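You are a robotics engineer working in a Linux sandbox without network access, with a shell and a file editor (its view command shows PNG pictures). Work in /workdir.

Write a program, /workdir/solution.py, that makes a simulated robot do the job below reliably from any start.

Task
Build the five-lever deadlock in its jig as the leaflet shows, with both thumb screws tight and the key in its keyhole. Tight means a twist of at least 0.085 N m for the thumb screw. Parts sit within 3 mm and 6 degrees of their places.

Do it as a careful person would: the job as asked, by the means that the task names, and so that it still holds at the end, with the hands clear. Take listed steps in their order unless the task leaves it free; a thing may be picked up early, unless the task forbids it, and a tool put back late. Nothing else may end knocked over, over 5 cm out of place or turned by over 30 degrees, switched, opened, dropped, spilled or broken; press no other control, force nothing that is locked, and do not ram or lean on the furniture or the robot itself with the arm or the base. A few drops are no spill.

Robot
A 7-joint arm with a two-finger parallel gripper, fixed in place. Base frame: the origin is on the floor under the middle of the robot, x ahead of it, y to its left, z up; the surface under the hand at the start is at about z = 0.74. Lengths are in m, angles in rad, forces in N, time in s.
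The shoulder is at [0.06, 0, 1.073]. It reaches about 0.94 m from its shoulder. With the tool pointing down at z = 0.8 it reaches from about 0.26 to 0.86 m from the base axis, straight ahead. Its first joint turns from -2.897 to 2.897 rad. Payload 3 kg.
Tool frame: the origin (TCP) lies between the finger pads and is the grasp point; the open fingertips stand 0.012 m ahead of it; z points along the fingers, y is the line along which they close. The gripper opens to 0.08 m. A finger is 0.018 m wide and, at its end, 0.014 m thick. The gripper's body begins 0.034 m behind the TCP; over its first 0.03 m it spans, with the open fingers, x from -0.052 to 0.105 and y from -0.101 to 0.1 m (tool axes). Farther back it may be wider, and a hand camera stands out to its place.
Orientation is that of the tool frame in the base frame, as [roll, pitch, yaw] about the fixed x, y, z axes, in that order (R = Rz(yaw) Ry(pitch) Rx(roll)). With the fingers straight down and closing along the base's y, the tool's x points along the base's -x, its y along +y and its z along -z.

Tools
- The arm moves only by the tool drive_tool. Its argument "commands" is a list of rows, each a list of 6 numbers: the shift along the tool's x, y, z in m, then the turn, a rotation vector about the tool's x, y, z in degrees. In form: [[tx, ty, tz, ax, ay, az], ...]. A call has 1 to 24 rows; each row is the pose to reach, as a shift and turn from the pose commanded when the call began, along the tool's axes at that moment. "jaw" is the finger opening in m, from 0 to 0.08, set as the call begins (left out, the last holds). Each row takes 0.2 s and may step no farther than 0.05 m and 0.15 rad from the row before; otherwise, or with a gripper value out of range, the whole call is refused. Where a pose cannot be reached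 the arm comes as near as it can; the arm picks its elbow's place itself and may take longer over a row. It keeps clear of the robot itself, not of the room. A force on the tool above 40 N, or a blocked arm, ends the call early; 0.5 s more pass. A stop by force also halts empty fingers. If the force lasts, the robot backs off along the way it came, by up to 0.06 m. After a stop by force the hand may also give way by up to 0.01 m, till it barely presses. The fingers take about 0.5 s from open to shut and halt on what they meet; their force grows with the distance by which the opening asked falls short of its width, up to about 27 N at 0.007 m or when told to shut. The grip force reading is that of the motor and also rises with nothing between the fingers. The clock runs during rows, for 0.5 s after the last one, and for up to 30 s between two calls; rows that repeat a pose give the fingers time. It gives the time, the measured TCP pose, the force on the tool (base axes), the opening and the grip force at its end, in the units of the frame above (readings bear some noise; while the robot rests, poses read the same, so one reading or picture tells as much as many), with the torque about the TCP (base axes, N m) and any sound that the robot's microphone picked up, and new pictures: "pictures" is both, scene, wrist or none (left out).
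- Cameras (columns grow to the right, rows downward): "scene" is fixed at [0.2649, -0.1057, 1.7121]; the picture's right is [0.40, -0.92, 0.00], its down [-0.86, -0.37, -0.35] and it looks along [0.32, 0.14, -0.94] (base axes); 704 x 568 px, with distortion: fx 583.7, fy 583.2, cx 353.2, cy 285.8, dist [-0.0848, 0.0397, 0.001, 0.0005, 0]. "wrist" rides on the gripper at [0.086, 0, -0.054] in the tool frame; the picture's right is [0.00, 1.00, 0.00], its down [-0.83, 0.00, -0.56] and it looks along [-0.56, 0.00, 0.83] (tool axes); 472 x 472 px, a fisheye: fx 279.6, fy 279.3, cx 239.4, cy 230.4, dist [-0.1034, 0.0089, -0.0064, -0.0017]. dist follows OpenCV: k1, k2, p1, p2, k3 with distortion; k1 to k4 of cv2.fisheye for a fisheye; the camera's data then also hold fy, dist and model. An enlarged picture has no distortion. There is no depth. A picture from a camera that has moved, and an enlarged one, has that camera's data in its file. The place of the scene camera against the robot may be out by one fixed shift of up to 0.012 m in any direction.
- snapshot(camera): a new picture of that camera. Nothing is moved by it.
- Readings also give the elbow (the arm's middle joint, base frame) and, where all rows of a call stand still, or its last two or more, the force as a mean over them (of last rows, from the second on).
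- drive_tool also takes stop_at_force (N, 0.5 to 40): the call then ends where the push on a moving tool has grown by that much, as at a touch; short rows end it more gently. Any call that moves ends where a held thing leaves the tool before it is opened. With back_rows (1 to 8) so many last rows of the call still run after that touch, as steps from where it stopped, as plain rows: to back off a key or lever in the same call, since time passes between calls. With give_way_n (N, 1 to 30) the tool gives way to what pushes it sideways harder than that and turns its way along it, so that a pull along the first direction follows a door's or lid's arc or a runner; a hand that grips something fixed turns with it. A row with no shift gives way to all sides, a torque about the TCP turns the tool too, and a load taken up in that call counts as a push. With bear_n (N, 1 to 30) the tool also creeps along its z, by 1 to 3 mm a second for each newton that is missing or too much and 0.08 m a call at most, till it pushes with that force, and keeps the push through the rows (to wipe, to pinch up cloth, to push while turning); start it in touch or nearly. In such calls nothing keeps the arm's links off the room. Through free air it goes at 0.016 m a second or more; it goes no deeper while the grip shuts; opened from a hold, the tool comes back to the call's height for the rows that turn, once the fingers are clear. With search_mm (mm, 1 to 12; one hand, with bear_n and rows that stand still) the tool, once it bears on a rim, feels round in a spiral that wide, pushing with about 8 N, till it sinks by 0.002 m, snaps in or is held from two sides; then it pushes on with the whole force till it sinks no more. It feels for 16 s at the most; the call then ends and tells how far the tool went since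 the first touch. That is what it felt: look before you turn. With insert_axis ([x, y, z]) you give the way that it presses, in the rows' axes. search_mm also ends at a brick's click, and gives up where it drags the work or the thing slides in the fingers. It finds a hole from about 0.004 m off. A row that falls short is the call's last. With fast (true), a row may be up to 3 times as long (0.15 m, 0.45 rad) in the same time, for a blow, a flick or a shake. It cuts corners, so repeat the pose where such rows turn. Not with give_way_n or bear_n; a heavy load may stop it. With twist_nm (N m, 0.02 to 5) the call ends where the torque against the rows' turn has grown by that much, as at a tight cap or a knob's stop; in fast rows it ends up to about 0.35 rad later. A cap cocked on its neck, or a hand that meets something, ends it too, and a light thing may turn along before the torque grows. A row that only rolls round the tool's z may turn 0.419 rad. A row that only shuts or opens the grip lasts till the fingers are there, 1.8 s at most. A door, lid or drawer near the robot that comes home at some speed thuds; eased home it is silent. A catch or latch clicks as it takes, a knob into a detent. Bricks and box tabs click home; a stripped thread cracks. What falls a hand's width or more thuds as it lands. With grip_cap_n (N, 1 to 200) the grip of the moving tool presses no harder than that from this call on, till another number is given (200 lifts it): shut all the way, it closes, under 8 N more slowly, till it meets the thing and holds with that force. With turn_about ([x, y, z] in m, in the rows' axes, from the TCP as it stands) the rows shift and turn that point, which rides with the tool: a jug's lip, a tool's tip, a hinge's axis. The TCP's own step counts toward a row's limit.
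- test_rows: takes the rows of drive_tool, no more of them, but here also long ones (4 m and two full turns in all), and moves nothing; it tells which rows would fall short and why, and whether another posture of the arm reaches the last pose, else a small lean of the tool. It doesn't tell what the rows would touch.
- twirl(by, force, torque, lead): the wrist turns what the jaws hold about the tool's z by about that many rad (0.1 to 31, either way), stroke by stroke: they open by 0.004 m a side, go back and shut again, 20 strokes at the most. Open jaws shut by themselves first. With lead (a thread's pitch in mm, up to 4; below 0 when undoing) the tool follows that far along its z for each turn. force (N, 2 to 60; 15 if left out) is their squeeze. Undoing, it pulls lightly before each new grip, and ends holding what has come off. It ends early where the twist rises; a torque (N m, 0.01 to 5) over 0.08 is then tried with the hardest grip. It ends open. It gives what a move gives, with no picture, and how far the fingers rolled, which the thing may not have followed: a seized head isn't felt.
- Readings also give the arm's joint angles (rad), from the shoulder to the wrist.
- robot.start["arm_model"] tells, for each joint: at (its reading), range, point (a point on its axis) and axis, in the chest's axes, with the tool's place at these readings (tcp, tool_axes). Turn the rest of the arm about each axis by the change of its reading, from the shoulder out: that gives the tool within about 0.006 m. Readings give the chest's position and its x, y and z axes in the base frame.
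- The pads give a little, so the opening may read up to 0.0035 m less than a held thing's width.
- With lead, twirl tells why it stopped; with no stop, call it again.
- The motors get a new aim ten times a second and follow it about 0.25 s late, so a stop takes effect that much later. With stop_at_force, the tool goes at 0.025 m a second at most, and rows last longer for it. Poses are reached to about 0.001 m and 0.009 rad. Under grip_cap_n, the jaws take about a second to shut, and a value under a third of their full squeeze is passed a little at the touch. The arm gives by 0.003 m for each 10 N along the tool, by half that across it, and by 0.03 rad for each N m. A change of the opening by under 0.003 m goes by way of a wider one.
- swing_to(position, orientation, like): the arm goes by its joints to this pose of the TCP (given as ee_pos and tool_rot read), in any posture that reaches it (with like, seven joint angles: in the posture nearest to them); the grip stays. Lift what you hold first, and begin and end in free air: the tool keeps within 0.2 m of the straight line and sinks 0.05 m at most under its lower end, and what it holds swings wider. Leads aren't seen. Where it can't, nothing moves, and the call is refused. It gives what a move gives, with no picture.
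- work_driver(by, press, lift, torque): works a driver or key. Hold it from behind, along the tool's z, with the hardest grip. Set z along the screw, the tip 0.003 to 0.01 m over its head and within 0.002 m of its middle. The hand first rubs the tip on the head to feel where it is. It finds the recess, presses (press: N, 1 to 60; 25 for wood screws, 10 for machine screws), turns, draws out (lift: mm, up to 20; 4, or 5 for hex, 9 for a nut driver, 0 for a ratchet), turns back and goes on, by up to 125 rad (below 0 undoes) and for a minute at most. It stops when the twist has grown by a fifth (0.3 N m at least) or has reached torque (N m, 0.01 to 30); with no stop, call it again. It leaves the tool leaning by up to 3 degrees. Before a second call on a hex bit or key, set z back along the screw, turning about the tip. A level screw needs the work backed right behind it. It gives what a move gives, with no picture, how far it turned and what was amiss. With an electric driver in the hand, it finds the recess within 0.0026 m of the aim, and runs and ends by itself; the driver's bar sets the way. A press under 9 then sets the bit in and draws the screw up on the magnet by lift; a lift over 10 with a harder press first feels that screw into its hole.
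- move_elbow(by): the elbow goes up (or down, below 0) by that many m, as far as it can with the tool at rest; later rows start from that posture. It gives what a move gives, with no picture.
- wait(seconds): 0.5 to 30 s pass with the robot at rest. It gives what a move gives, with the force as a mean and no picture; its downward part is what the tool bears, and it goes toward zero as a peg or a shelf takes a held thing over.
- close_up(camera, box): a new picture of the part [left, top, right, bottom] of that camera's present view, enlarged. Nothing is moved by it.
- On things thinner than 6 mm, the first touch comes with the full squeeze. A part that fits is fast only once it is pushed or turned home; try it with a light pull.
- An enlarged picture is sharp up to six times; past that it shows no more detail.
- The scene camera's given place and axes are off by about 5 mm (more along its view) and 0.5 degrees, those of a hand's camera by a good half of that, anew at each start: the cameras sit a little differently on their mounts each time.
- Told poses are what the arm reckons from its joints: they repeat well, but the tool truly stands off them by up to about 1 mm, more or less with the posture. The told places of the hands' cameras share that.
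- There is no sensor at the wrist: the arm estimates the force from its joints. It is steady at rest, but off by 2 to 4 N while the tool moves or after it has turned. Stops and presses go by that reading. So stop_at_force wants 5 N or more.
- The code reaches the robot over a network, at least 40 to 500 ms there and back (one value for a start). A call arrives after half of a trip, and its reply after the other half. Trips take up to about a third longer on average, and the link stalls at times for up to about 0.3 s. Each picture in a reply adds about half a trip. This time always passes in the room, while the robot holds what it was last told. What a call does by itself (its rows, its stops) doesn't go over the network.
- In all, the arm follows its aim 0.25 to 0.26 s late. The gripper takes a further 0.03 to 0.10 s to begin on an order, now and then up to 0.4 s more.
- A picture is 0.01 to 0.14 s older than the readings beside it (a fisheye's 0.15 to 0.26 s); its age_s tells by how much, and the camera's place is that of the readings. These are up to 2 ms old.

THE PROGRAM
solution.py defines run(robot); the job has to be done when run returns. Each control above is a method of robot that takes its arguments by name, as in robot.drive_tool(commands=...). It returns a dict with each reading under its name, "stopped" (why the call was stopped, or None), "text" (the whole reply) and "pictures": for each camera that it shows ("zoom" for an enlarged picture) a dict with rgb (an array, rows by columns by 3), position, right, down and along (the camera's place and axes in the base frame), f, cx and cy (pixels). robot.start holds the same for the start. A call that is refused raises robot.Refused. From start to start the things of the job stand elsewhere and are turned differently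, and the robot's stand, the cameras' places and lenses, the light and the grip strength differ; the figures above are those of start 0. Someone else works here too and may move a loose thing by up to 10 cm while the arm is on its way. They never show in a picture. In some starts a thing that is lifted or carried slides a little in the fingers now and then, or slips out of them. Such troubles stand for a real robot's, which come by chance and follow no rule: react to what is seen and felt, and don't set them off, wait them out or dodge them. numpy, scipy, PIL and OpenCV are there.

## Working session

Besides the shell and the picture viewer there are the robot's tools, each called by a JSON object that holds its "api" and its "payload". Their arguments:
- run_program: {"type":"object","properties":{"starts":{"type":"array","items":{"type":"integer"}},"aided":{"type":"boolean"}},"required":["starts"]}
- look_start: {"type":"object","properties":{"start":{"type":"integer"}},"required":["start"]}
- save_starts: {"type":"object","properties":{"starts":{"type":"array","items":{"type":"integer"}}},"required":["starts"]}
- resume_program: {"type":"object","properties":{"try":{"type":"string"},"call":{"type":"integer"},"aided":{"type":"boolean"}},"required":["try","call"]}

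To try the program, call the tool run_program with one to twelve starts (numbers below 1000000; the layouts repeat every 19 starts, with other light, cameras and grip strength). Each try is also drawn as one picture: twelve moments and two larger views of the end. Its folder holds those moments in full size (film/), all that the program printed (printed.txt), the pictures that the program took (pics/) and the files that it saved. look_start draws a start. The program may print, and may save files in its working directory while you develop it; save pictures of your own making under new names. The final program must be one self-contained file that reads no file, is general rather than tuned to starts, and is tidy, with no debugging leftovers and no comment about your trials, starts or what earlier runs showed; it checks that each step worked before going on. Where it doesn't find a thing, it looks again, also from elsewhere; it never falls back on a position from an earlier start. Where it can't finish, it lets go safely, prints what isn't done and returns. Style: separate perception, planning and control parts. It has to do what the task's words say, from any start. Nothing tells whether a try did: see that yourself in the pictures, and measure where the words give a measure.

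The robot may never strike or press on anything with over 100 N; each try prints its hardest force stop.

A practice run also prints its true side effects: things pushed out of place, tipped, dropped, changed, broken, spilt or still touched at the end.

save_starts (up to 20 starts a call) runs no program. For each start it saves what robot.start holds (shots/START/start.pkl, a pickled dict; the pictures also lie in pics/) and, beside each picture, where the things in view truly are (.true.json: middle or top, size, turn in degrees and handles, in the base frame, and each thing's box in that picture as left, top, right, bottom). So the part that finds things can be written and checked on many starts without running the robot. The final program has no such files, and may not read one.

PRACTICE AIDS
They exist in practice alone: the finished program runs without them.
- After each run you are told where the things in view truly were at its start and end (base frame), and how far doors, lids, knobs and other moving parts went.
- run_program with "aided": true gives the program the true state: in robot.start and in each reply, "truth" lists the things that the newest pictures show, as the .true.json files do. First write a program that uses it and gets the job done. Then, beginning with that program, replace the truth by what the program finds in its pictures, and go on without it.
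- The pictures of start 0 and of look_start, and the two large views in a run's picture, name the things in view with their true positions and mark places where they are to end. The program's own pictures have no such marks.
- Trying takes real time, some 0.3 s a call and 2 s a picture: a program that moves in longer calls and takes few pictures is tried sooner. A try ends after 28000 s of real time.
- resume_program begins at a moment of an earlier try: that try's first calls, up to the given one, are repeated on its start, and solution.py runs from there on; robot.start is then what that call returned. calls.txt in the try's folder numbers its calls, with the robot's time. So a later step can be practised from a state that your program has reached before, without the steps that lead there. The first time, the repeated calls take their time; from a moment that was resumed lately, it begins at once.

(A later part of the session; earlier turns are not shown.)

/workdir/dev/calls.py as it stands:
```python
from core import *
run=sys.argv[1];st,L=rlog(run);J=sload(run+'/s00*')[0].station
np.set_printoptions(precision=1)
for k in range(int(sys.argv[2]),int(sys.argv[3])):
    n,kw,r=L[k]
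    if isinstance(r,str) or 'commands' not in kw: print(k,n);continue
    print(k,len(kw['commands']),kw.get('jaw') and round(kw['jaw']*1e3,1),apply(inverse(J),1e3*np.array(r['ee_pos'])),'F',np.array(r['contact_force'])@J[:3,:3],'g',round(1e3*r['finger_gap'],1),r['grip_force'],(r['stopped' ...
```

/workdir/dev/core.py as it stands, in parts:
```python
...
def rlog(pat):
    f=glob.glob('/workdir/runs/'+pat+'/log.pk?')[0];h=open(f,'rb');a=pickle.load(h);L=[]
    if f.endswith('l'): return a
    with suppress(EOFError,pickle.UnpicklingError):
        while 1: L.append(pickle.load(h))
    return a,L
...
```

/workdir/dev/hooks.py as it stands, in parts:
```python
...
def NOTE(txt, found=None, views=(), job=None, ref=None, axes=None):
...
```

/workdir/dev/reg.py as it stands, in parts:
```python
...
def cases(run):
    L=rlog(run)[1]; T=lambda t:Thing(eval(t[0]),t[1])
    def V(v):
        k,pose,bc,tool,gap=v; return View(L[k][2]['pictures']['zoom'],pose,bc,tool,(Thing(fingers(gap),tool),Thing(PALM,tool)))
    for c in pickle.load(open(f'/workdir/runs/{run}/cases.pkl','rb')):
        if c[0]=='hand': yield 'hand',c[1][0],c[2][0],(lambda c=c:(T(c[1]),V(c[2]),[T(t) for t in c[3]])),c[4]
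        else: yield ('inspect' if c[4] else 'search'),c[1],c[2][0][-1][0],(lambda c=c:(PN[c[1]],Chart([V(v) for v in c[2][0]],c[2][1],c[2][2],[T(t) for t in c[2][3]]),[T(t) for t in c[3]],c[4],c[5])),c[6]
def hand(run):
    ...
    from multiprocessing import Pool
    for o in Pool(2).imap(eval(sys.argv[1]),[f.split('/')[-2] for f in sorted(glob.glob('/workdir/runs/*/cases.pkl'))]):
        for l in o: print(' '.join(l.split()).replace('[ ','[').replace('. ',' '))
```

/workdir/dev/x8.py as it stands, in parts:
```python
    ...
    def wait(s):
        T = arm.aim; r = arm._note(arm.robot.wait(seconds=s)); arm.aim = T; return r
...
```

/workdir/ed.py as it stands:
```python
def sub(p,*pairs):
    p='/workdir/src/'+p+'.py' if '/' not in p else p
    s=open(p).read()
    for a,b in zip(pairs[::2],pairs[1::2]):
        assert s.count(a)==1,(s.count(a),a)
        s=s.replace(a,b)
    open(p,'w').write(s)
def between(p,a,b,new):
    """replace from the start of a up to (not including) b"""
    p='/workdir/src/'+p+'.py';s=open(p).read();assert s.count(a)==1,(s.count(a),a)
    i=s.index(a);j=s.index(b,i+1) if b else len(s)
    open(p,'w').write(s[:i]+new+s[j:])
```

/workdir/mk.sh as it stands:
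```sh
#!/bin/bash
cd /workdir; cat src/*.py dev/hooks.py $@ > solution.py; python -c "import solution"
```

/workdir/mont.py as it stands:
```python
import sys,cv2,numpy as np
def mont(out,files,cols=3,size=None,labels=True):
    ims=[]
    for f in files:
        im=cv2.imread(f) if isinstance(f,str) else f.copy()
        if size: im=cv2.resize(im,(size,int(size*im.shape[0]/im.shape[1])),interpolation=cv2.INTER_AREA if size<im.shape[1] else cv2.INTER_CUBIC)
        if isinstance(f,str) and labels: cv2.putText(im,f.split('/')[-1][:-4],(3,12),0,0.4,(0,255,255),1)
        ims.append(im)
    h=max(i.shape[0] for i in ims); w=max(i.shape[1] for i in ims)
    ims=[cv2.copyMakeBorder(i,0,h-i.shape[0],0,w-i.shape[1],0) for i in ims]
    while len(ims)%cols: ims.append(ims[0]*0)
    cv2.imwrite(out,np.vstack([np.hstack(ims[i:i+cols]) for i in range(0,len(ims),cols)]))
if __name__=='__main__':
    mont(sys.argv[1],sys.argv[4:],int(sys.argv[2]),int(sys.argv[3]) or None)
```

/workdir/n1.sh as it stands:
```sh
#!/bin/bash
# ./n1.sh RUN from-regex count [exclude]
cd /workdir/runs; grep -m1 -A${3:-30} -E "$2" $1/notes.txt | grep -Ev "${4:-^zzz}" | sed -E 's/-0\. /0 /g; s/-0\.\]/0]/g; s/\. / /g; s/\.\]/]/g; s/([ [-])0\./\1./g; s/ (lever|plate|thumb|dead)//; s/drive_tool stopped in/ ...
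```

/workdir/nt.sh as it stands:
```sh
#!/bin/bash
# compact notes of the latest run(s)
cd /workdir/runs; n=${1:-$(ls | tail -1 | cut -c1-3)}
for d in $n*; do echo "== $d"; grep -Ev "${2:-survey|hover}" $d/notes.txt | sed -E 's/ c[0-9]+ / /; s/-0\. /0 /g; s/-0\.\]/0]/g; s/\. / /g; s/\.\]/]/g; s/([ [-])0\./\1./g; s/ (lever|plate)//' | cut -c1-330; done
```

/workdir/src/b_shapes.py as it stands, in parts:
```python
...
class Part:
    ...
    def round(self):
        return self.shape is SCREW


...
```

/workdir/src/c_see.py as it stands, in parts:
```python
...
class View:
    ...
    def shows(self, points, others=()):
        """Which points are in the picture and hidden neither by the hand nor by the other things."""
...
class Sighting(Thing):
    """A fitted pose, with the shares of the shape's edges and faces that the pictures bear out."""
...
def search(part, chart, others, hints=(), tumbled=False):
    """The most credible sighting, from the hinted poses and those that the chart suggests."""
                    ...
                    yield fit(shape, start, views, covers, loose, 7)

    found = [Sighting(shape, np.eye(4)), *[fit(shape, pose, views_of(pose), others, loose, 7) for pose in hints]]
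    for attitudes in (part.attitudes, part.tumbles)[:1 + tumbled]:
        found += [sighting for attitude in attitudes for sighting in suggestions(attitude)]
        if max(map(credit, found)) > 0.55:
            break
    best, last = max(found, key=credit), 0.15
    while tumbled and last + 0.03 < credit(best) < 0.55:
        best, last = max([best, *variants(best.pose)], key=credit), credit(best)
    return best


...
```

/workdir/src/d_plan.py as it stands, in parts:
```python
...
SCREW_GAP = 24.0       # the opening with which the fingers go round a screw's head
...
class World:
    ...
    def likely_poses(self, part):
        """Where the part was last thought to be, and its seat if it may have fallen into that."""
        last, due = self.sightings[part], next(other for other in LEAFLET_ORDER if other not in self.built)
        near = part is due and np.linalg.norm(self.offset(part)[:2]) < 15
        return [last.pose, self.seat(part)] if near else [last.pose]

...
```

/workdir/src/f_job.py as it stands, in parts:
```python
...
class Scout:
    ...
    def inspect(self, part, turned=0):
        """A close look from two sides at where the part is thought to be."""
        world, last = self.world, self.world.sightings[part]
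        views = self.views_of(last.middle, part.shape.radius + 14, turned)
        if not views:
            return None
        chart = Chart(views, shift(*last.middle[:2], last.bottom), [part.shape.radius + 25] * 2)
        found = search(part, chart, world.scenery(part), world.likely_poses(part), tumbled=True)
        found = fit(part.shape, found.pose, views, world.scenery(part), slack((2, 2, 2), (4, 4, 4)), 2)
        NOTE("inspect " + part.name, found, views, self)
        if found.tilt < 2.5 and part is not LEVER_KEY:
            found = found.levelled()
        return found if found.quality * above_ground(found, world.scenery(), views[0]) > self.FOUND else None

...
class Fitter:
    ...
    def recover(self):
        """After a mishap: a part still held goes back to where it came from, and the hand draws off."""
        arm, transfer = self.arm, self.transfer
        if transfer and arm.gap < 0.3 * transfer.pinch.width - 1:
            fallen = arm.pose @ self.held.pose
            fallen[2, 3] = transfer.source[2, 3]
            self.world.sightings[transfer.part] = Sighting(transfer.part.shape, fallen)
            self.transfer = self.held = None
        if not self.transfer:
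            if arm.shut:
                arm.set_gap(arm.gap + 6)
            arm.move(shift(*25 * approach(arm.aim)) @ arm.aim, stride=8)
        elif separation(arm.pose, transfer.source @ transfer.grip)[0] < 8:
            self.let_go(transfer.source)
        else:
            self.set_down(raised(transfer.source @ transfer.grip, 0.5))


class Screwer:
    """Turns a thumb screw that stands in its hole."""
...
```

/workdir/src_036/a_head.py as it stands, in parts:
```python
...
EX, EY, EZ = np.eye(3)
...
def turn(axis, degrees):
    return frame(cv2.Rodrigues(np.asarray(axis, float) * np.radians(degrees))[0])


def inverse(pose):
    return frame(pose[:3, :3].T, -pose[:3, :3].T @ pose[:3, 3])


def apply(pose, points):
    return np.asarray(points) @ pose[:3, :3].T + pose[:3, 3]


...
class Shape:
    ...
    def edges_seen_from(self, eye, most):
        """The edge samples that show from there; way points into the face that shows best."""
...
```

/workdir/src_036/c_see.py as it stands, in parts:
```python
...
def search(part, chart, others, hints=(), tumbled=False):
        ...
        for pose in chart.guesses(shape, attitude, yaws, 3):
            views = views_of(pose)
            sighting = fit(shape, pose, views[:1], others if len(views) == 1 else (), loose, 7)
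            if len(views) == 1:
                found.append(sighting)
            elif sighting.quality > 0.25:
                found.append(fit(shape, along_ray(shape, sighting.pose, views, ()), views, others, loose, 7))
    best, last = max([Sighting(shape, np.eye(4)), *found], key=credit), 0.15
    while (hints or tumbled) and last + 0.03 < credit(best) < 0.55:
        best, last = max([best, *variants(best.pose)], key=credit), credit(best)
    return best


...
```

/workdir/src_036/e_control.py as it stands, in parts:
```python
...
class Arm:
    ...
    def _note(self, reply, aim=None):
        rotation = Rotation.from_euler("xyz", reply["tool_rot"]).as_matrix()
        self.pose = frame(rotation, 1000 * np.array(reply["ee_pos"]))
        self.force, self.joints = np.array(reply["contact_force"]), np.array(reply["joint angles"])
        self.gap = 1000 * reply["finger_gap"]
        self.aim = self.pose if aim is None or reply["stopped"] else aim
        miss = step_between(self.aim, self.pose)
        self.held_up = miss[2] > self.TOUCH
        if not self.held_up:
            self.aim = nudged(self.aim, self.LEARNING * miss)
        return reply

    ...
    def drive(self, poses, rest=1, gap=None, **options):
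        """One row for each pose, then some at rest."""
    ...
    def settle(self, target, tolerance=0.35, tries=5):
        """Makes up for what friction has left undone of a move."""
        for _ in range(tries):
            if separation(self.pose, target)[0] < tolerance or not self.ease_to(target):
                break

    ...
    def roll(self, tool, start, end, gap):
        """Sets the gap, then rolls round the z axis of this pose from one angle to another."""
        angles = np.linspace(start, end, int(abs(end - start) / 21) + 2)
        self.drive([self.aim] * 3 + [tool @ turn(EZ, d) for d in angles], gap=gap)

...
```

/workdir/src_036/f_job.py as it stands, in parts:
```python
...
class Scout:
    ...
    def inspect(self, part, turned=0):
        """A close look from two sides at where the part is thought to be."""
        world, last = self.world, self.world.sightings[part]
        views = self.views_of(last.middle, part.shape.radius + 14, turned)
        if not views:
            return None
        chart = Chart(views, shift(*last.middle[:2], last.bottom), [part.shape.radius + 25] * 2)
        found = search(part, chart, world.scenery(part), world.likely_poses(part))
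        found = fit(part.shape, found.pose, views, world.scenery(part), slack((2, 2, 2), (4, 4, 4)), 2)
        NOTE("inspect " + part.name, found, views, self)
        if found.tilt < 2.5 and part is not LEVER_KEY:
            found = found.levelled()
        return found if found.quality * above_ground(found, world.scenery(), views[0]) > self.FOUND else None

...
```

```bash
cd /workdir/dev; sed -i 's/c\[4\],c\[5\])),c\[6\]/c[4],c[5] or bool(c[4]))),c[6]/' reg.py; time timeout 570 python reg.py srch inspect 2>&1 | tail -50; cd ..; ./n1.sh 036_start100 "^1[7-9] " 8; ./nt.sh 036 zzz | grep -E "==|twirl" | cut -c1-110
```

```text
45 410 inspect green lever [8 13 7.]t5 0.25 [22 9 10.]t159 0.32 p1.0
48 375 inspect blue lever [-6 12 20.]t9 0.05 [-11 -42 19.]t86 0.54 p1.0
48 383 inspect blue lever [-6 -42 2.]t87 0.40 [-6 -52 10.]t18 0.47 p1.0
48 399 inspect blue lever [-4 -43 7.]t99 0.37 [-4 -43 11.]t73 0.28 p1.0
48 415 inspect blue lever [-2 -44 4.]t81 0.40 [-6 -52 11.]t10 0.41 p1.0
53 395 inspect spacer plate [15 50 -10.]t70 0.49 [49 -641 -750.]t0 0.00 p1.0
53 400 inspect spacer plate [25 54 -7.]t49 0.27 [17 48 -3.]t70 0.50 p0.1
54 189 inspect dead bolt [-66 -87 7.]t17 0.20 [-68 -85 2.]t90 0.64 p1.0
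54 254 inspect dead bolt [-88 -81 13.]t41 0.23 [-92 -79 6.]t128 0.26 p1.0
54 776 inspect thumb screw 2 [-100 -27 -4.]t1 0.76 [-100 -27 7.]t180 0.75 p1.0
55 120 inspect bolt keep [-15 124 3.]t6 0.18 [-4 137 5.]t89 0.24 p1.0
76 79 inspect lock case [-11 -2 20.]t14 0.19 [-0 -1 13.]t0 0.54 p1.0
76 428 inspect black lever [27 -15 17.]t46 0.20 [50 9 25.]t119 0.56 p1.0
76 608 inspect spacer plate [12 46 12.]t10 0.23 [6 32 13.]t70 0.30 p1.0
76 616 inspect spacer plate [16 40 8.]t52 0.34 [16 40 8.]t52 0.34 p0.8
76 871 inspect thumb screw 2 [50 -100 11.]t179 0.48 [50 -100 -0.]t1 0.70 p1.0
76 984 inspect thumb screw 2 [55 2 20.]t95 0.22 [55 1 26.]t98 0.56 p1.0
80 855 inspect key [-2 -17 33.]t4 0.41 [-3 -17 37.]t5 0.75 p1.0
80 875 inspect key [-11 -13 34.]t3 0.26 [-9 -13 34.]t48 0.43 p1.0
81 102 inspect bolt keep [30 1 -2.]t9 0.11 [106 -25 8.]t41 0.73 p1.0
81 110 inspect bolt keep [105 -25 8.]t22 0.18 [105 -25 7.]t41 0.71 p1.0
81 126 inspect bolt keep [-39 0 11.]t180 0.50 [-37 4 29.]t168 0.31 p1.0
81 159 inspect bolt keep [-25 -121 1.]t0 0.41 [-2 -136 4.]t101 0.47 p1.0
81 167 inspect bolt keep [99 -24 17.]t150 0.19 [105 -24 7.]t41 0.68 p1.0
81 183 inspect bolt keep [-25 -118 -0.]t89 0.30 [-25 -120 1.]t180 0.48 p1.0
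81 199 inspect bolt keep [-25 -121 1.]t0 0.43 [-3 -136 8.]t108 0.62 p1.0
81 238 inspect bolt keep [-1 -98 -4.]t4 0.42 [-22 -121 1.]t0 0.43 p1.0
81 246 inspect bolt keep [97 -25 11.]t148 0.17 [105 -25 7.]t41 0.69 p1.0
81 278 inspect bolt keep [-22 -121 1.]t180 0.40 [-2 -104 4.]t178 0.44 p1.0
17 c38 hover lock case e0.61 f0.89 d[0 -.4 -.1][0 -.1 -.1]
18 c48 gripped err[-.3 .3 -.2][.1 .2 -.1] F[.9 .2 .1] gap 60.0
19 c49 gripped err[-.3 .4 -.2][.1 .2 -.1] F[1.4 0 .2] gap 59.8
20 c52 in hand lock case e0.60 f0.92 d[-.1 0 0][-.3 -.3 0]
21 c53 STOPPED  row 16: the force on the tool passed its limit at 40 N (the F[3.2, -2.4, 2.2]
22 c53 MISHAP stopped in row 16: the force on the tool passed its limit at 40 N (the readings are from after the stop)
23 c69 inspect lock case e0.00 f0.00 [134.6 -605.8 -750.7] y90.2 t0.0
24 c73 around lock case e0.15 f0.65 [-48 -12.1 8.3] y-172.6 t30.7
25 c73 around lock case e0.15 f0.65 [-48 -12.1 8.3] y-172.6 t30.7
== 036_start100
202 twirl h4.13 1.95 True err[-.3 .3 -.8][-.7 -.3 -167.7] F[-2.9 -1.6 .1] gap 21.6
217 twirl h4.40 1.63 True err[.9 .5 -.8][.6 .5 -152.6] F[-2.5 .1 -1.6] gap 21.9
== 036_start102
201 twirl h4.26 1.82 True err[-.5 .5 -1.6][-.4 -.9 -107.2] F[.9 .8 .7] gap 21.8
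216 twirl h4.29 2.14 True err[.4 -.3 -1.2][.1 -.1 -82] F[1.5 1.1 .6] gap 21.8
== 036_start103
245 twirl h4.61 2.40 False err[1.7 .7 -.5][.8 .6 179.8] F[-.8 -.3 .6] gap 21.8
247 twirl h0.40 1.36 True err[.7 -.3 -1.5][-.3 0 -74.5] F[-5.2 1.4 .4] gap 21.8
268 twirl h4.41 1.97 True err[.4 -.3 -1.2][-.7 -.9 -112.8] F[-3.6 .8 1.8] gap 21.8
== 036_start104
== 036_start106
169 twirl h3.92 2.14 True err[.8 -.1 -1.9][-.1 -.4 -65.7] F[-.3 -.1 -3.5] gap 21.6
184 twirl h4.21 1.84 True err[.9 -.9 -1.5][-.1 0 -76.5] F[-2.5 1.2 -2] gap 21.2
== 036_start108
176 twirl h4.70 1.46 True err[.1 0 -.2][0 -.5 -121.1] F[.1 .3 1.2] gap 20.7
191 twirl h4.73 1.34 True err[0 .6 -.5][-.1 -.8 -71.8] F[-.2 .3 .3] gap 21.9
== 036_start112
180 twirl h4.62 1.86 True err[-.5 -.9 -.1][.2 -.1 58.3] F[4 1 1.3] gap 21.7
195 twirl h4.54 1.82 False err[-.6 -1.6 -1.7][-.4 -.6 -98.9] F[2.6 .8 .2] gap 22.0
197 twirl h0.40 1.51 True err[-.8 -.7 -1.3][.2 -.2 38] F[4 1.1 1] gap 22.0
== 036_start97
196 twirl h4.34 2.31 False err[0 .6 -.2][.2 .6 -80.2] F[2.6 -4.1 3.8] gap 21.5
198 twirl h0.40 .67 True err[-.2 .6 -.1][.2 0 -127.3] F[1.6 -3.3 1.6] gap 21.5
213 twirl h4.49 1.94 False err[0 .5 -.5][-.2 .1 -91.2] F[2.9 -1.8 1] gap 21.2
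215 twirl h0.40 1.03 True err[-.5 .8 -1.1][.1 1 -48.3] F[3 -4 3.6] gap 21.7
== 036_start99
175 twirl h4.71 2.09 False err[.4 -.1 -.4][.2 -.1 139.6] F[-.2 .6 -2.4] gap 21.8
177 twirl h0.40 2.09 False err[.7 -.4 -.4][.3 .2 139.6] F[-1.4 -.1 -2.1] gap 21.0
179 twirl h0.40 1.38 True err[-.2 -.3 .2][0 0 -90.9] F[-.6 1.1 -2.1] gap 21.2
194 twirl h4.77 2.11 False err[.4 -1 -1][.1 .1 129.1] F[-.6 1.1 -2.4] gap 21.8
196 twirl h0.40 1.69 False err[-.4 -1.3 -.8][.1 .1 -100.2] F[-.9 1.1 -1.8] gap 22.1
198 twirl h0.40 1.71 False err[0 -1.6 -1.3][.1 .4 -49.5] F[.1 2.1 -1.9] gap 21.6
real	4m56.718s
user	9m26.392s
sys	0m1.871s
```

```bash
cd /workdir/dev; cat > t.py <<'X'
from core import *
for run in ('036_start99','036_start97'):
    for n,kw,r in rlog(run)[1]:
        if n=='twirl': print(run,round(r['fingers rolled'],1),r['stopped'])
X
python t.py | cut -c1-330; cd ..; ./n1.sh 036_start100 "^25 " 26 | grep -E "case|PLAN"; python dev/calls.py 036_start100 51 58 | cut -c1-200; ./nt.sh 033 zzz | grep -E "twirl" | cut -d' ' -f3-5 | tr '\n' ';'
```

```text
036_start99 16.4 None
036_start99 16.4 None
036_start99 10.8 the twist at the wrist rose to the torque asked for
036_start99 16.6 None
036_start99 13.3 None
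036_start99 13.4 None
036_start97 18.1 None
036_start97 5.3 the twist at the wrist rose to the torque asked for
036_start97 15.2 None
036_start97 8.1 the twist at the wrist rose to the torque asked for
25 c73 around lock case e0.15 f0.65 [-48 -12.1 8.3] y-172.6 t30.7
26 c85 survey lock case e0.64 f0.99 [2.8 -14.2 4.1] y-1.5 t5.8
39 c89 inspect lock case e0.64 f0.91 [3.5 -14.3 4.7] y-1.6 t6.1
40 c89 PLAN lock case to [0 0 0] p0 cost3 o14 f0.0 t6/0 y88/90
41 c92 hover lock case e0.61 f0.93 d[.1 -.7 -.1][0 0 -.1]
44 c107 in hand lock case e0.58 f0.96 d[.2 -.8 .1][-.1 -.1 0]
45 c109 in hand lock case e0.58 f0.95 d[0 0 0][.1 0 0]
49 c124 in hand lock case e0.59 f0.97 d[0 0 0][-.1 0 0]
50 c130 inspect lock case e0.69 f0.99 [.2 -.5 .2] y0.1 t0.2
51 c130 seat lock case e0.69 f0.99 d[.2 -.5 .2][0 0 .1]
51 close_up
52 17 None [-0.6  0.6 38.5] F [2.4 3.2 2.2] g 49.9 0.7 stopped in row 16: the force o
53 16 None [-172.8  -87.3   39.1] F [-0.5 -0.4  0.6] g 49.9 0.1 
54 2 None [-172.8  -87.3   37.1] F [-0.3 -0.3  0.5] g 49.9 0.0 
55 2 None [-173.7  -86.    34.2] F [-0.1 -0.1  1.2] g 49.9 0.0 
56 2 None [-172.7  -86.4   32.2] F [-0.2 -0.1  1.5] g 49.9 0.2 
57 2 None [-172.9  -87.1   29.2] F [-0.3 -0.5  1.5] g 49.9 0.1 
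h4.35 1.72 True;h4.68 1.34 True;h4.39 1.78 True;h4.79 1.78 True;h4.61 1.51 True;h4.63 1.53 True;h4.27 1.72 True;h4.53 1.48 True;h4.32 1.87 False;h0.40 2.14 False;h0.40 1.21 True;h4.81 1.94 True;h4.30 1.74 True;h4.25 1.78 True;h4.79 2.09 False;h0.40 .39 True;h4.47 1.54 True;h4.27 1.83 True;h5.14 .81 True;
```

```bash
cd /workdir/dev; cat > t.py <<'X'
from core import *
for run in ('036_start99','036_start97','036_start108','036_start106'):
    s='';print(run)
    for n,kw,r in rlog(run)[1]:
        if n=='twirl': s+=f" T{int(bool(r['stopped']))}"
        if n=='close_up' and s: print('  ',s);s=''
        if n=='drive_tool' and 'jaw' in kw and len(kw['commands'])>4 and abs(kw['commands'][-1][5])>20 and abs(kw['commands'][2][5])<1e-6 and np.abs(kw['commands'][-1][:3]).max()<.003:
            s+=f" {r['wrist_torque'][2]:.2f}({r['grip_force']:.0f})" if kw['jaw']==0 else f"/{r['wrist_torque'][2]:.2f}"
X
python t.py | sed 's/0\././g' | cut -c1-330
```

```text
036_start99
    .16(26)/.36 .16(26)/.29 .09(26)/.35 -.06(26)/.28 .08(26)/.34 .21(26)/.38 .09(26)/.30 .10(26)/.44 .08(26)/.37 .11(26)/.31 T0 .14(26)/.45
   /.25 .30(26)/.35 .37(26)/.13 .42(26) T0 .05(26)/.36
   /.16 .42(26)/.20 .44(26)/.14 .36(26) T1 .08(26)/.31
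    .14(26)/.46 .19(26)/.40 .15(26)/.30 .16(26)/.48 .14(26)/.45 .12(26)/.34 .11(26)/.28 .12(26)/.33 .01(26)/.34 .09(26)/.40 .21(26)/.36 T0 .12(26)/.35
   /.16 .32(26)/.12 .42(26)/.25 .46(26) T0 .07(26)/.26
   /.17 .28(26)/.06 .37(26)/.24 .35(26) T0 -.01(26)/.42
036_start97
    .09(35)/.77 .13(35)/.79 .16(35)/.81 .12(36)/.76 -.01(35)/.86 .08(36)/.82 .14(35)/.92 .13(35)/.78 .04(35)/.76 T0 .23(35)/.86
   /.24 .83(35)/.37 .66(35)/.35 .74(35) T1 .41(35)/.86 .55(35)/.73 .53(34)/.80
    .10(35)/.97 .05(35)/.92 .27(35)/.95 .03(36)/.91 .16(35)/.74 .15(35)/.69 .10(36)/.83 .17(35)/.82 .04(34)/.97 .09(35)/.82 T0 .23(35)/.61
   /.30 .58(35)/.33 .84(35)/.40 .87(35) T1 .54(35)/.76 .39(35)/.73
036_start108
    .02(29)/-.36 .16(29)/-.44 .10(29)/-.42 .06(29)/-.34 .11(29)/-.41 .20(30)/-.34 .07(29)/-.38 .24(29)/-.39 .09(29)/-.38 .01(29)/-.32 T1 .15(29)/-.35
    .19(29)/-.30 .16(30)/-.39 .12(29)/-.28 .08(29)/-.42 .12(28)/-.27 .20(29)/-.27 .27(29)/-.34 .21(29)/-.37 .15(30)/-.37 .19(30)/-.34 T1 .29(28)/-.33
036_start106
    .03(30)/-.36 -.03(30)/-.40 -.11(30)/-.30 -.13(30)/-.39 .03(30)/-.28 .00(30)/-.34 -.08(30)/-.36 -.02(30)/-.43 T1 .08(30)/-.26
    .14(30)/-.27 -.03(30)/-.39 .11(30)/-.20 .07(30)/-.30 .06(29)/-.31 -.06(30)/-.37 -.04(30)/-.38 .06(30)/-.41 .06(31)/-.38 T1 -.07(30)/-.44
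```

```bash
cd /workdir; ls -d runs/02[3-9]* runs/03[0-2]* | tr '\n' ' '; echo; grep -l "wrist_torque" runs/*/solution.py dev/*.py 2>/dev/null | tr '\n' ' '; for d in $(grep -l "wrist_torque" runs/*/solution.py | xargs -n1 dirname | tail -4); do echo "== $d"; head -c 1100 $d/printed.txt; done
```

```text
runs/023_start56 runs/024_start56 runs/025_start56 runs/026_start52 runs/027_start52 runs/028_start46 runs/029_start46 runs/030_start46 runs/031_start49 runs/032_start49 
runs/009_start3/solution.py runs/010_start3/solution.py runs/011_start3/solution.py runs/011_start8/solution.py runs/012_start3/solution.py runs/013_start3/solution.py runs/014_start22/solution.py runs/015_start22/solution.py runs/015_start3/solution.py runs/015_start4/solution.py runs/015_start6/solution.py runs/017_start22/solution.py runs/018_start22/solution.py runs/021_start14/solution.py runs/021_start18/solution.py runs/026_start52/solution.py runs/027_start52/solution.py dev/t.py dev/x3.py dev/x4.py dev/x7.py dev/x8.py == runs/021_start14
Not fitted: lock case, bolt keep, dead bolt, red lever, white lever, blue lever, black lever, green lever, spacer plate, cover plate, thumb screw 1, thumb screw 2, key.
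sim 154 s, cpu 23 s, 92 calls
== runs/021_start18
Not fitted: lock case, bolt keep, dead bolt, red lever, white lever, blue lever, black lever, green lever, spacer plate, cover plate, thumb screw 1, thumb screw 2, key.
sim 177 s, cpu 23 s, 92 calls
== runs/026_start52
156.57756792155982 [ 0.8  0.7  0.   1.8  0.   0.6 -2.7]
t50 F[-4.7 31.   0.9] M0.11 tcp[42.6 -0.4 18.7] g19.9 [14.6 17.1 -1.6] y-121.2 x-18.0 e0.56
t98 F[-0.7 31.2  4.5] M0.20 tcp[43.9 -0.5 18.5] g20.2 [12.7 16.8 -1.6] y-125.0 x-19.2 e0.56
t147 F[-7.7 28.  -6.2] M0.30 tcp[44.9 -0.6 19. ] g20.4 [11.7 17.1 -1.1] y-125.7 x-19.0 e0.60
t196 F[ 1.1 32.  -2.7] M0.06 tcp[46.5 -0.8 19. ] g20.8 [10.4 16.3  3.2] y-126.1 x-20.0 e0.35
stopped in row 2: the held thing left the tool; the commanded pose is now the measured one
t231 F[-0.  -1.8  1.6] M-0.22 tcp[47.3  0.9 19. ] g0.0 [-12.4  13.9  10.3] y-132.0 x-25.0 e0.04
t231 F[ 0.1 -1.2  1.7] M-0.22 tcp[46.4  0.9 19. ] g0.0 [-13.1  13.   10.5] y-132.2 x-26.3 e0.05
sim 310 s, cpu 2 s, 156 calls
== runs/027_start52
z4 F[ 1.9 -3.2 -9.8] M[-2.9  1.8 -1.4] d[ 0.1 -0.4  0.2] [-0.  -0.1 -0.2] g19.7
z8 F[ -0.8  -4.3 -14.5] M[-1.5  1.7 -2.7] d[ 0.1 -0.8  0.6] [-0.  -0.2 -0.5] g19.7
z12 F[ -6.7  -8.5 -23.9] M[-0.5  0.5 -3.9] d[ 0.6 -1.   1.7] [-0.  -0.2 -0.6] g19.7
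z15 F[ 1.2 -0.1  2.6] M[ 1.7  1.2 -0.9] d[-0.4  0.  15.1] [ 0.2  0.1 -0.1] g0.0
stopped in row 1: the held thing left the tool; the commanded pose is now the measured one
sim 93 s, cpu 1 s, 28 calls
```

```bash
cd /workdir; for d in runs/012_start3 runs/013_start3 runs/017_start22 runs/018_start22; do echo "== $d"; head -c 900 $d/printed.txt; echo; done; tail -25 runs/018_start22/solution.py | cut -c1-220; ls runs/036_start99/s1[012]*; grep -E "twirl|inspect thumb screw 2" runs/036_start99/notes.txt | cut -c1-90
```

```text
== runs/012_start3
Traceback (most recent call last):
  File "solution.py", line 1614, in run
    try: _run(r)
         ~~~~^^^
  File "solution.py", line 1564, in run
    Job(robot).build()
    ~~~~~~~~~~~~~~~~^^
  File "solution.py", line 1556, in build
    self.mount(part)
    ~~~~~~~~~~^^^^^^
  File "solution.py", line 1536, in mount
    seen = self.locate(part)
  File "solution.py", line 1433, in locate
    raise Trouble(f"the {part.name} cannot be found")
<run_path>.Trouble: the black lever cannot be found

sim 419 s, cpu 61 s, 284 calls

== runs/013_start3
ne 1636, in run
    try: _run(r)
         ~~~~^^^
  File "solution.py", line 1586, in run
    Job(robot).build()
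    ~~~~~~~~~~~~~~~~^^
  File "solution.py", line 1578, in build
    self.mount(part)
    ~~~~~~~~~~^^^^^^
  File "solution.py", line 1563, in mount
    action, transfer = self.plan(part)
                       ~~~~~~~~~^^^^^^
  File "solution.py", line 1551, in plan
    raise Trouble(f"the hand cannot get at the {mover.name}")
<run_path>.Trouble: the hand cannot get at the red lever

sim 266 s, cpu 34 s, 175 calls

== runs/017_start22
f, part)
  File "solution.py", line 1807, in mount
    if self.advance(part):
       ~~~~~~~~~~~~^^^^^^
  File "solution.py", line 1800, in advance
    action, transfer = self.plan(part)
                       ~~~~~~~~~^^^^^^
  File "solution.py", line 1891, in _p
    r = _plan(self, part, *a); tr = r[-1] if isinstance(r, tuple) else r
  File "solution.py", line 1787, in plan
    raise Trouble(f"the hand cannot get at the {mover.name}")
<run_path>.Trouble: the hand cannot get at the cover plate

sim 625 s, cpu 68 s, 400 calls

== runs/018_start22
 in LEAFLET_ORDER[len(self.world.built):_UNTIL]: self.mount(part)
                                                             ~~~~~~~~~~^^^^^^
  File "solution.py", line 1907, in _m
    return _mount(self, part)
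  File "solution.py", line 1811, in mount
    if self.advance(part):
       ~~~~~~~~~~~~^^^^^^
  File "solution.py", line 1798, in advance
    self.fitter.tighten(part)
    ~~~~~~~~~~~~~~~~~~~^^^^^^
  File "solution.py", line 1943, in _t
    raise Trouble('end')
<run_path>.Trouble: end

sim 1410 s, cpu 85 s, 414 calls

Job.__init__ = _i2
def _b(self):
    for part in LEAFLET_ORDER[len(self.world.built):_UNTIL]: self.mount(part)
    self.scout.stand_back()
Job.build = _b; _UNTIL = 99


def _t(self, screw):
    arm = self.arm
    tool = plan_twirl(self.world, screw)
    self.travel(raised(tool, 18), gap=24)
    arm.ease_to(tool)
    for k in range(30):
        grip = k not in (3, 4, 28, 29)
        arm.settle(tool, .5)
        if grip: arm.drive([arm.aim], rest=5, gap=0, grip_cap_n=200 if k > 21 or k in (8, 9, 10) else 20)
        T = [_LOG[-1][2]['wrist_torque'][2]]; Y = []
        for a, b in ((0, 50), (50, 100), (100, 150)):
            arm.drive([tool @ turn(EZ, d) for d in np.linspace(a, b, 5)[1:]], rest=3); r = _LOG[-1][2]
            T.append(r['wrist_torque'][2]); Y.append(round(np.degrees(step_between(tool @ turn(EZ, b), arm.pose)[5]), 2).item())
        NOTE(f"stroke {k} {T} {Y} g{r['grip_force']}", None, [], self, tool @ turn(EZ, 150))
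        arm.set_gap(24)
        arm.drive([tool @ turn(EZ, d) for d in np.linspace(150, 0, 9)[1:]])
    raise Trouble('end')
Fitter.tighten = _t
runs/036_start99/s10_516.pkl
runs/036_start99/s11_689.pkl
runs/036_start99/s12_853.pkl
175 c594 twirl h4.71 2.09 False err[0.4 -0.1 -0.4][0.2 -0.1 139.6] F[-0.2 0.6 -2.4] gap 21
177 c633 twirl h0.40 2.09 False err[0.7 -0.4 -0.4][0.3 0.2 139.6] F[-1.4 -0.1 -2.1] gap 21
179 c672 twirl h0.40 1.38 True err[-0.2 -0.3 0.2][0. -0. -90.9] F[-0.6 1.1 -2.1] gap 21.2
182 c693 inspect thumb screw 2 e0.72 f0.97 [76.9 92. -10.1] y45.9 t0.6
193 c732 inspect thumb screw 2 e0.71 f0.89 [41.5 -21.2 16.8] y-1.3 t1.2
194 c774 twirl h4.77 2.11 False err[0.4 -1. -1.][0.1 0.1 129.1] F[-0.6 1.1 -2.4] gap 21.8
195 c788 inspect thumb screw 2 e0.67 f0.88 [41.5 -20.5 12.3] y-1.8 t1.0
196 c806 twirl h0.40 1.69 False err[-0.4 -1.3 -0.8][0.1 0.1 -100.2] F[-0.9 1.1 -1.8] gap 2
197 c822 inspect thumb screw 2 e0.67 f0.89 [41.5 -19.9 11.8] y-1.0 t1.3
198 c837 twirl h0.40 1.71 False err[0. -1.6 -1.3][0.1 0.4 -49.5] F[0.1 2.1 -1.9] gap 21.6
199 c853 inspect thumb screw 2 e0.68 f0.90 [41.6 -20.1 11.9] y42.8 t1.3
```

```bash
cd /workdir/dev; cat > t.py <<'X'
from reg import *
def share(t,views,others):
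    o=[]
    for v in views:
        e=t.shape.edges_seen_from(apply(inverse(t.pose),v.eye),100);o.append(v.shows(apply(t.pose,e.lifted),others).mean())
    return np.round(o,2).tolist()
def one(run):
    out=[]
    for kind,name,k,args,old in cases(run):
        if kind!='inspect': continue
        a=args();t=Sighting(a[0].shape,*old)
        if (run[9:],k) in (('76',428),('48',375),('48',383),('80',875),('80',855),('76',984),('81',110)): t=search(*a);name+='!!'
        s=share(t,a[1].views,a[2])
        if t.quality>.42 and (np.mean(s)<.72 or '!' in name): out.append(f"{run[9:]} {k} {name} {t.quality:.2f} t{t.tilt:.0f} {s}")
    return out
from multiprocessing import Pool
for o in Pool(2).imap(one,[f.split('/')[-2] for f in sorted(glob.glob('/workdir/runs/*/cases.pkl'))]):
    for l in o: print(l)
X
python t.py
```

```text
48 375 blue lever!! 0.54 t86 [0.44, 0.34]
48 383 blue lever!! 0.47 t18 [1.0, 1.0]
53 395 spacer plate 0.49 t70 [0.77, 0.65]
54 905 thumb screw 2 0.72 t179 [0.48, 0.74]
76 428 black lever!! 0.56 t119 [0.76, 0.56]
76 898 thumb screw 2 0.52 t96 [0.25, 0.29]
76 984 thumb screw 2!! 0.56 t98 [0.58, 0.67]
76 997 thumb screw 2 0.46 t107 [0.66, 0.71]
80 855 key!! 0.75 t5 [0.77, 0.8]
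80 875 key!! 0.43 t48 [0.34, 0.51]
81 110 bolt keep!! 0.71 t41 [0.96, 0.99]
81 238 bolt keep 0.42 t4 [0.71, 0.54]
```

```bash
cd /workdir; PYTHONPATH=. python - <<'X'
from ed import *
sub('c_see','while tumbled and last','while (hints or tumbled) and last')
sub('f_job','world.likely_poses(part), tumbled=True)','world.likely_poses(part))',
'if transfer and arm.gap < 0.3 * transfer.pinch.width - 1:','if transfer and (arm.gap < 0.3 * transfer.pinch.width - 1 or arm.squeeze < 2):')
sub('e_control','self.gap = 1000 * reply["finger_gap"]','self.gap, self.squeeze = 1000 * reply["finger_gap"], reply["grip_force"]')
X
cat > dev/tq.py <<'X'

_strokes = Screwer.strokes; _NS = [0]
def _measure(self, tool, tag):
    arm = self.arm; out = []
    def T(): return np.mean([arm.robot.wait(seconds=.5)['wrist_torque'][2] for _ in range(3)]), arm.joints[6]
    for k in range(2):
        arm.settle(tool, .7)
        arm.roll(tool, 0, 25, 0); a = [arm.robot.wait(seconds=.5) for _ in range(4)]
        arm.drive([tool @ turn(EZ, 25)] * 0 + [arm.aim], rest=3, gap=SCREW_GAP); b = [arm.robot.wait(seconds=.5) for _ in range(3)]
        out.append(f"{[r['wrist_torque'][2] for r in a]}{[r['wrist_torque'][2] for r in b]}")
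        arm.roll(tool, 25, 0, SCREW_GAP)
    NOTE(f"TQ {tag} " + ' '.join(out))
def _s(self, tool, descent):
    _NS[0] += 1
    if descent > 2: _measure(self, tool, 'free'); descent -= 0.11
    _strokes(self, tool, descent)
    if _NS[0] % 2 == 0: _measure(self, tool, 'tight')
Screwer.strokes = _s
X
./mk.sh dev/tq.py
```

```text
(no output)
```

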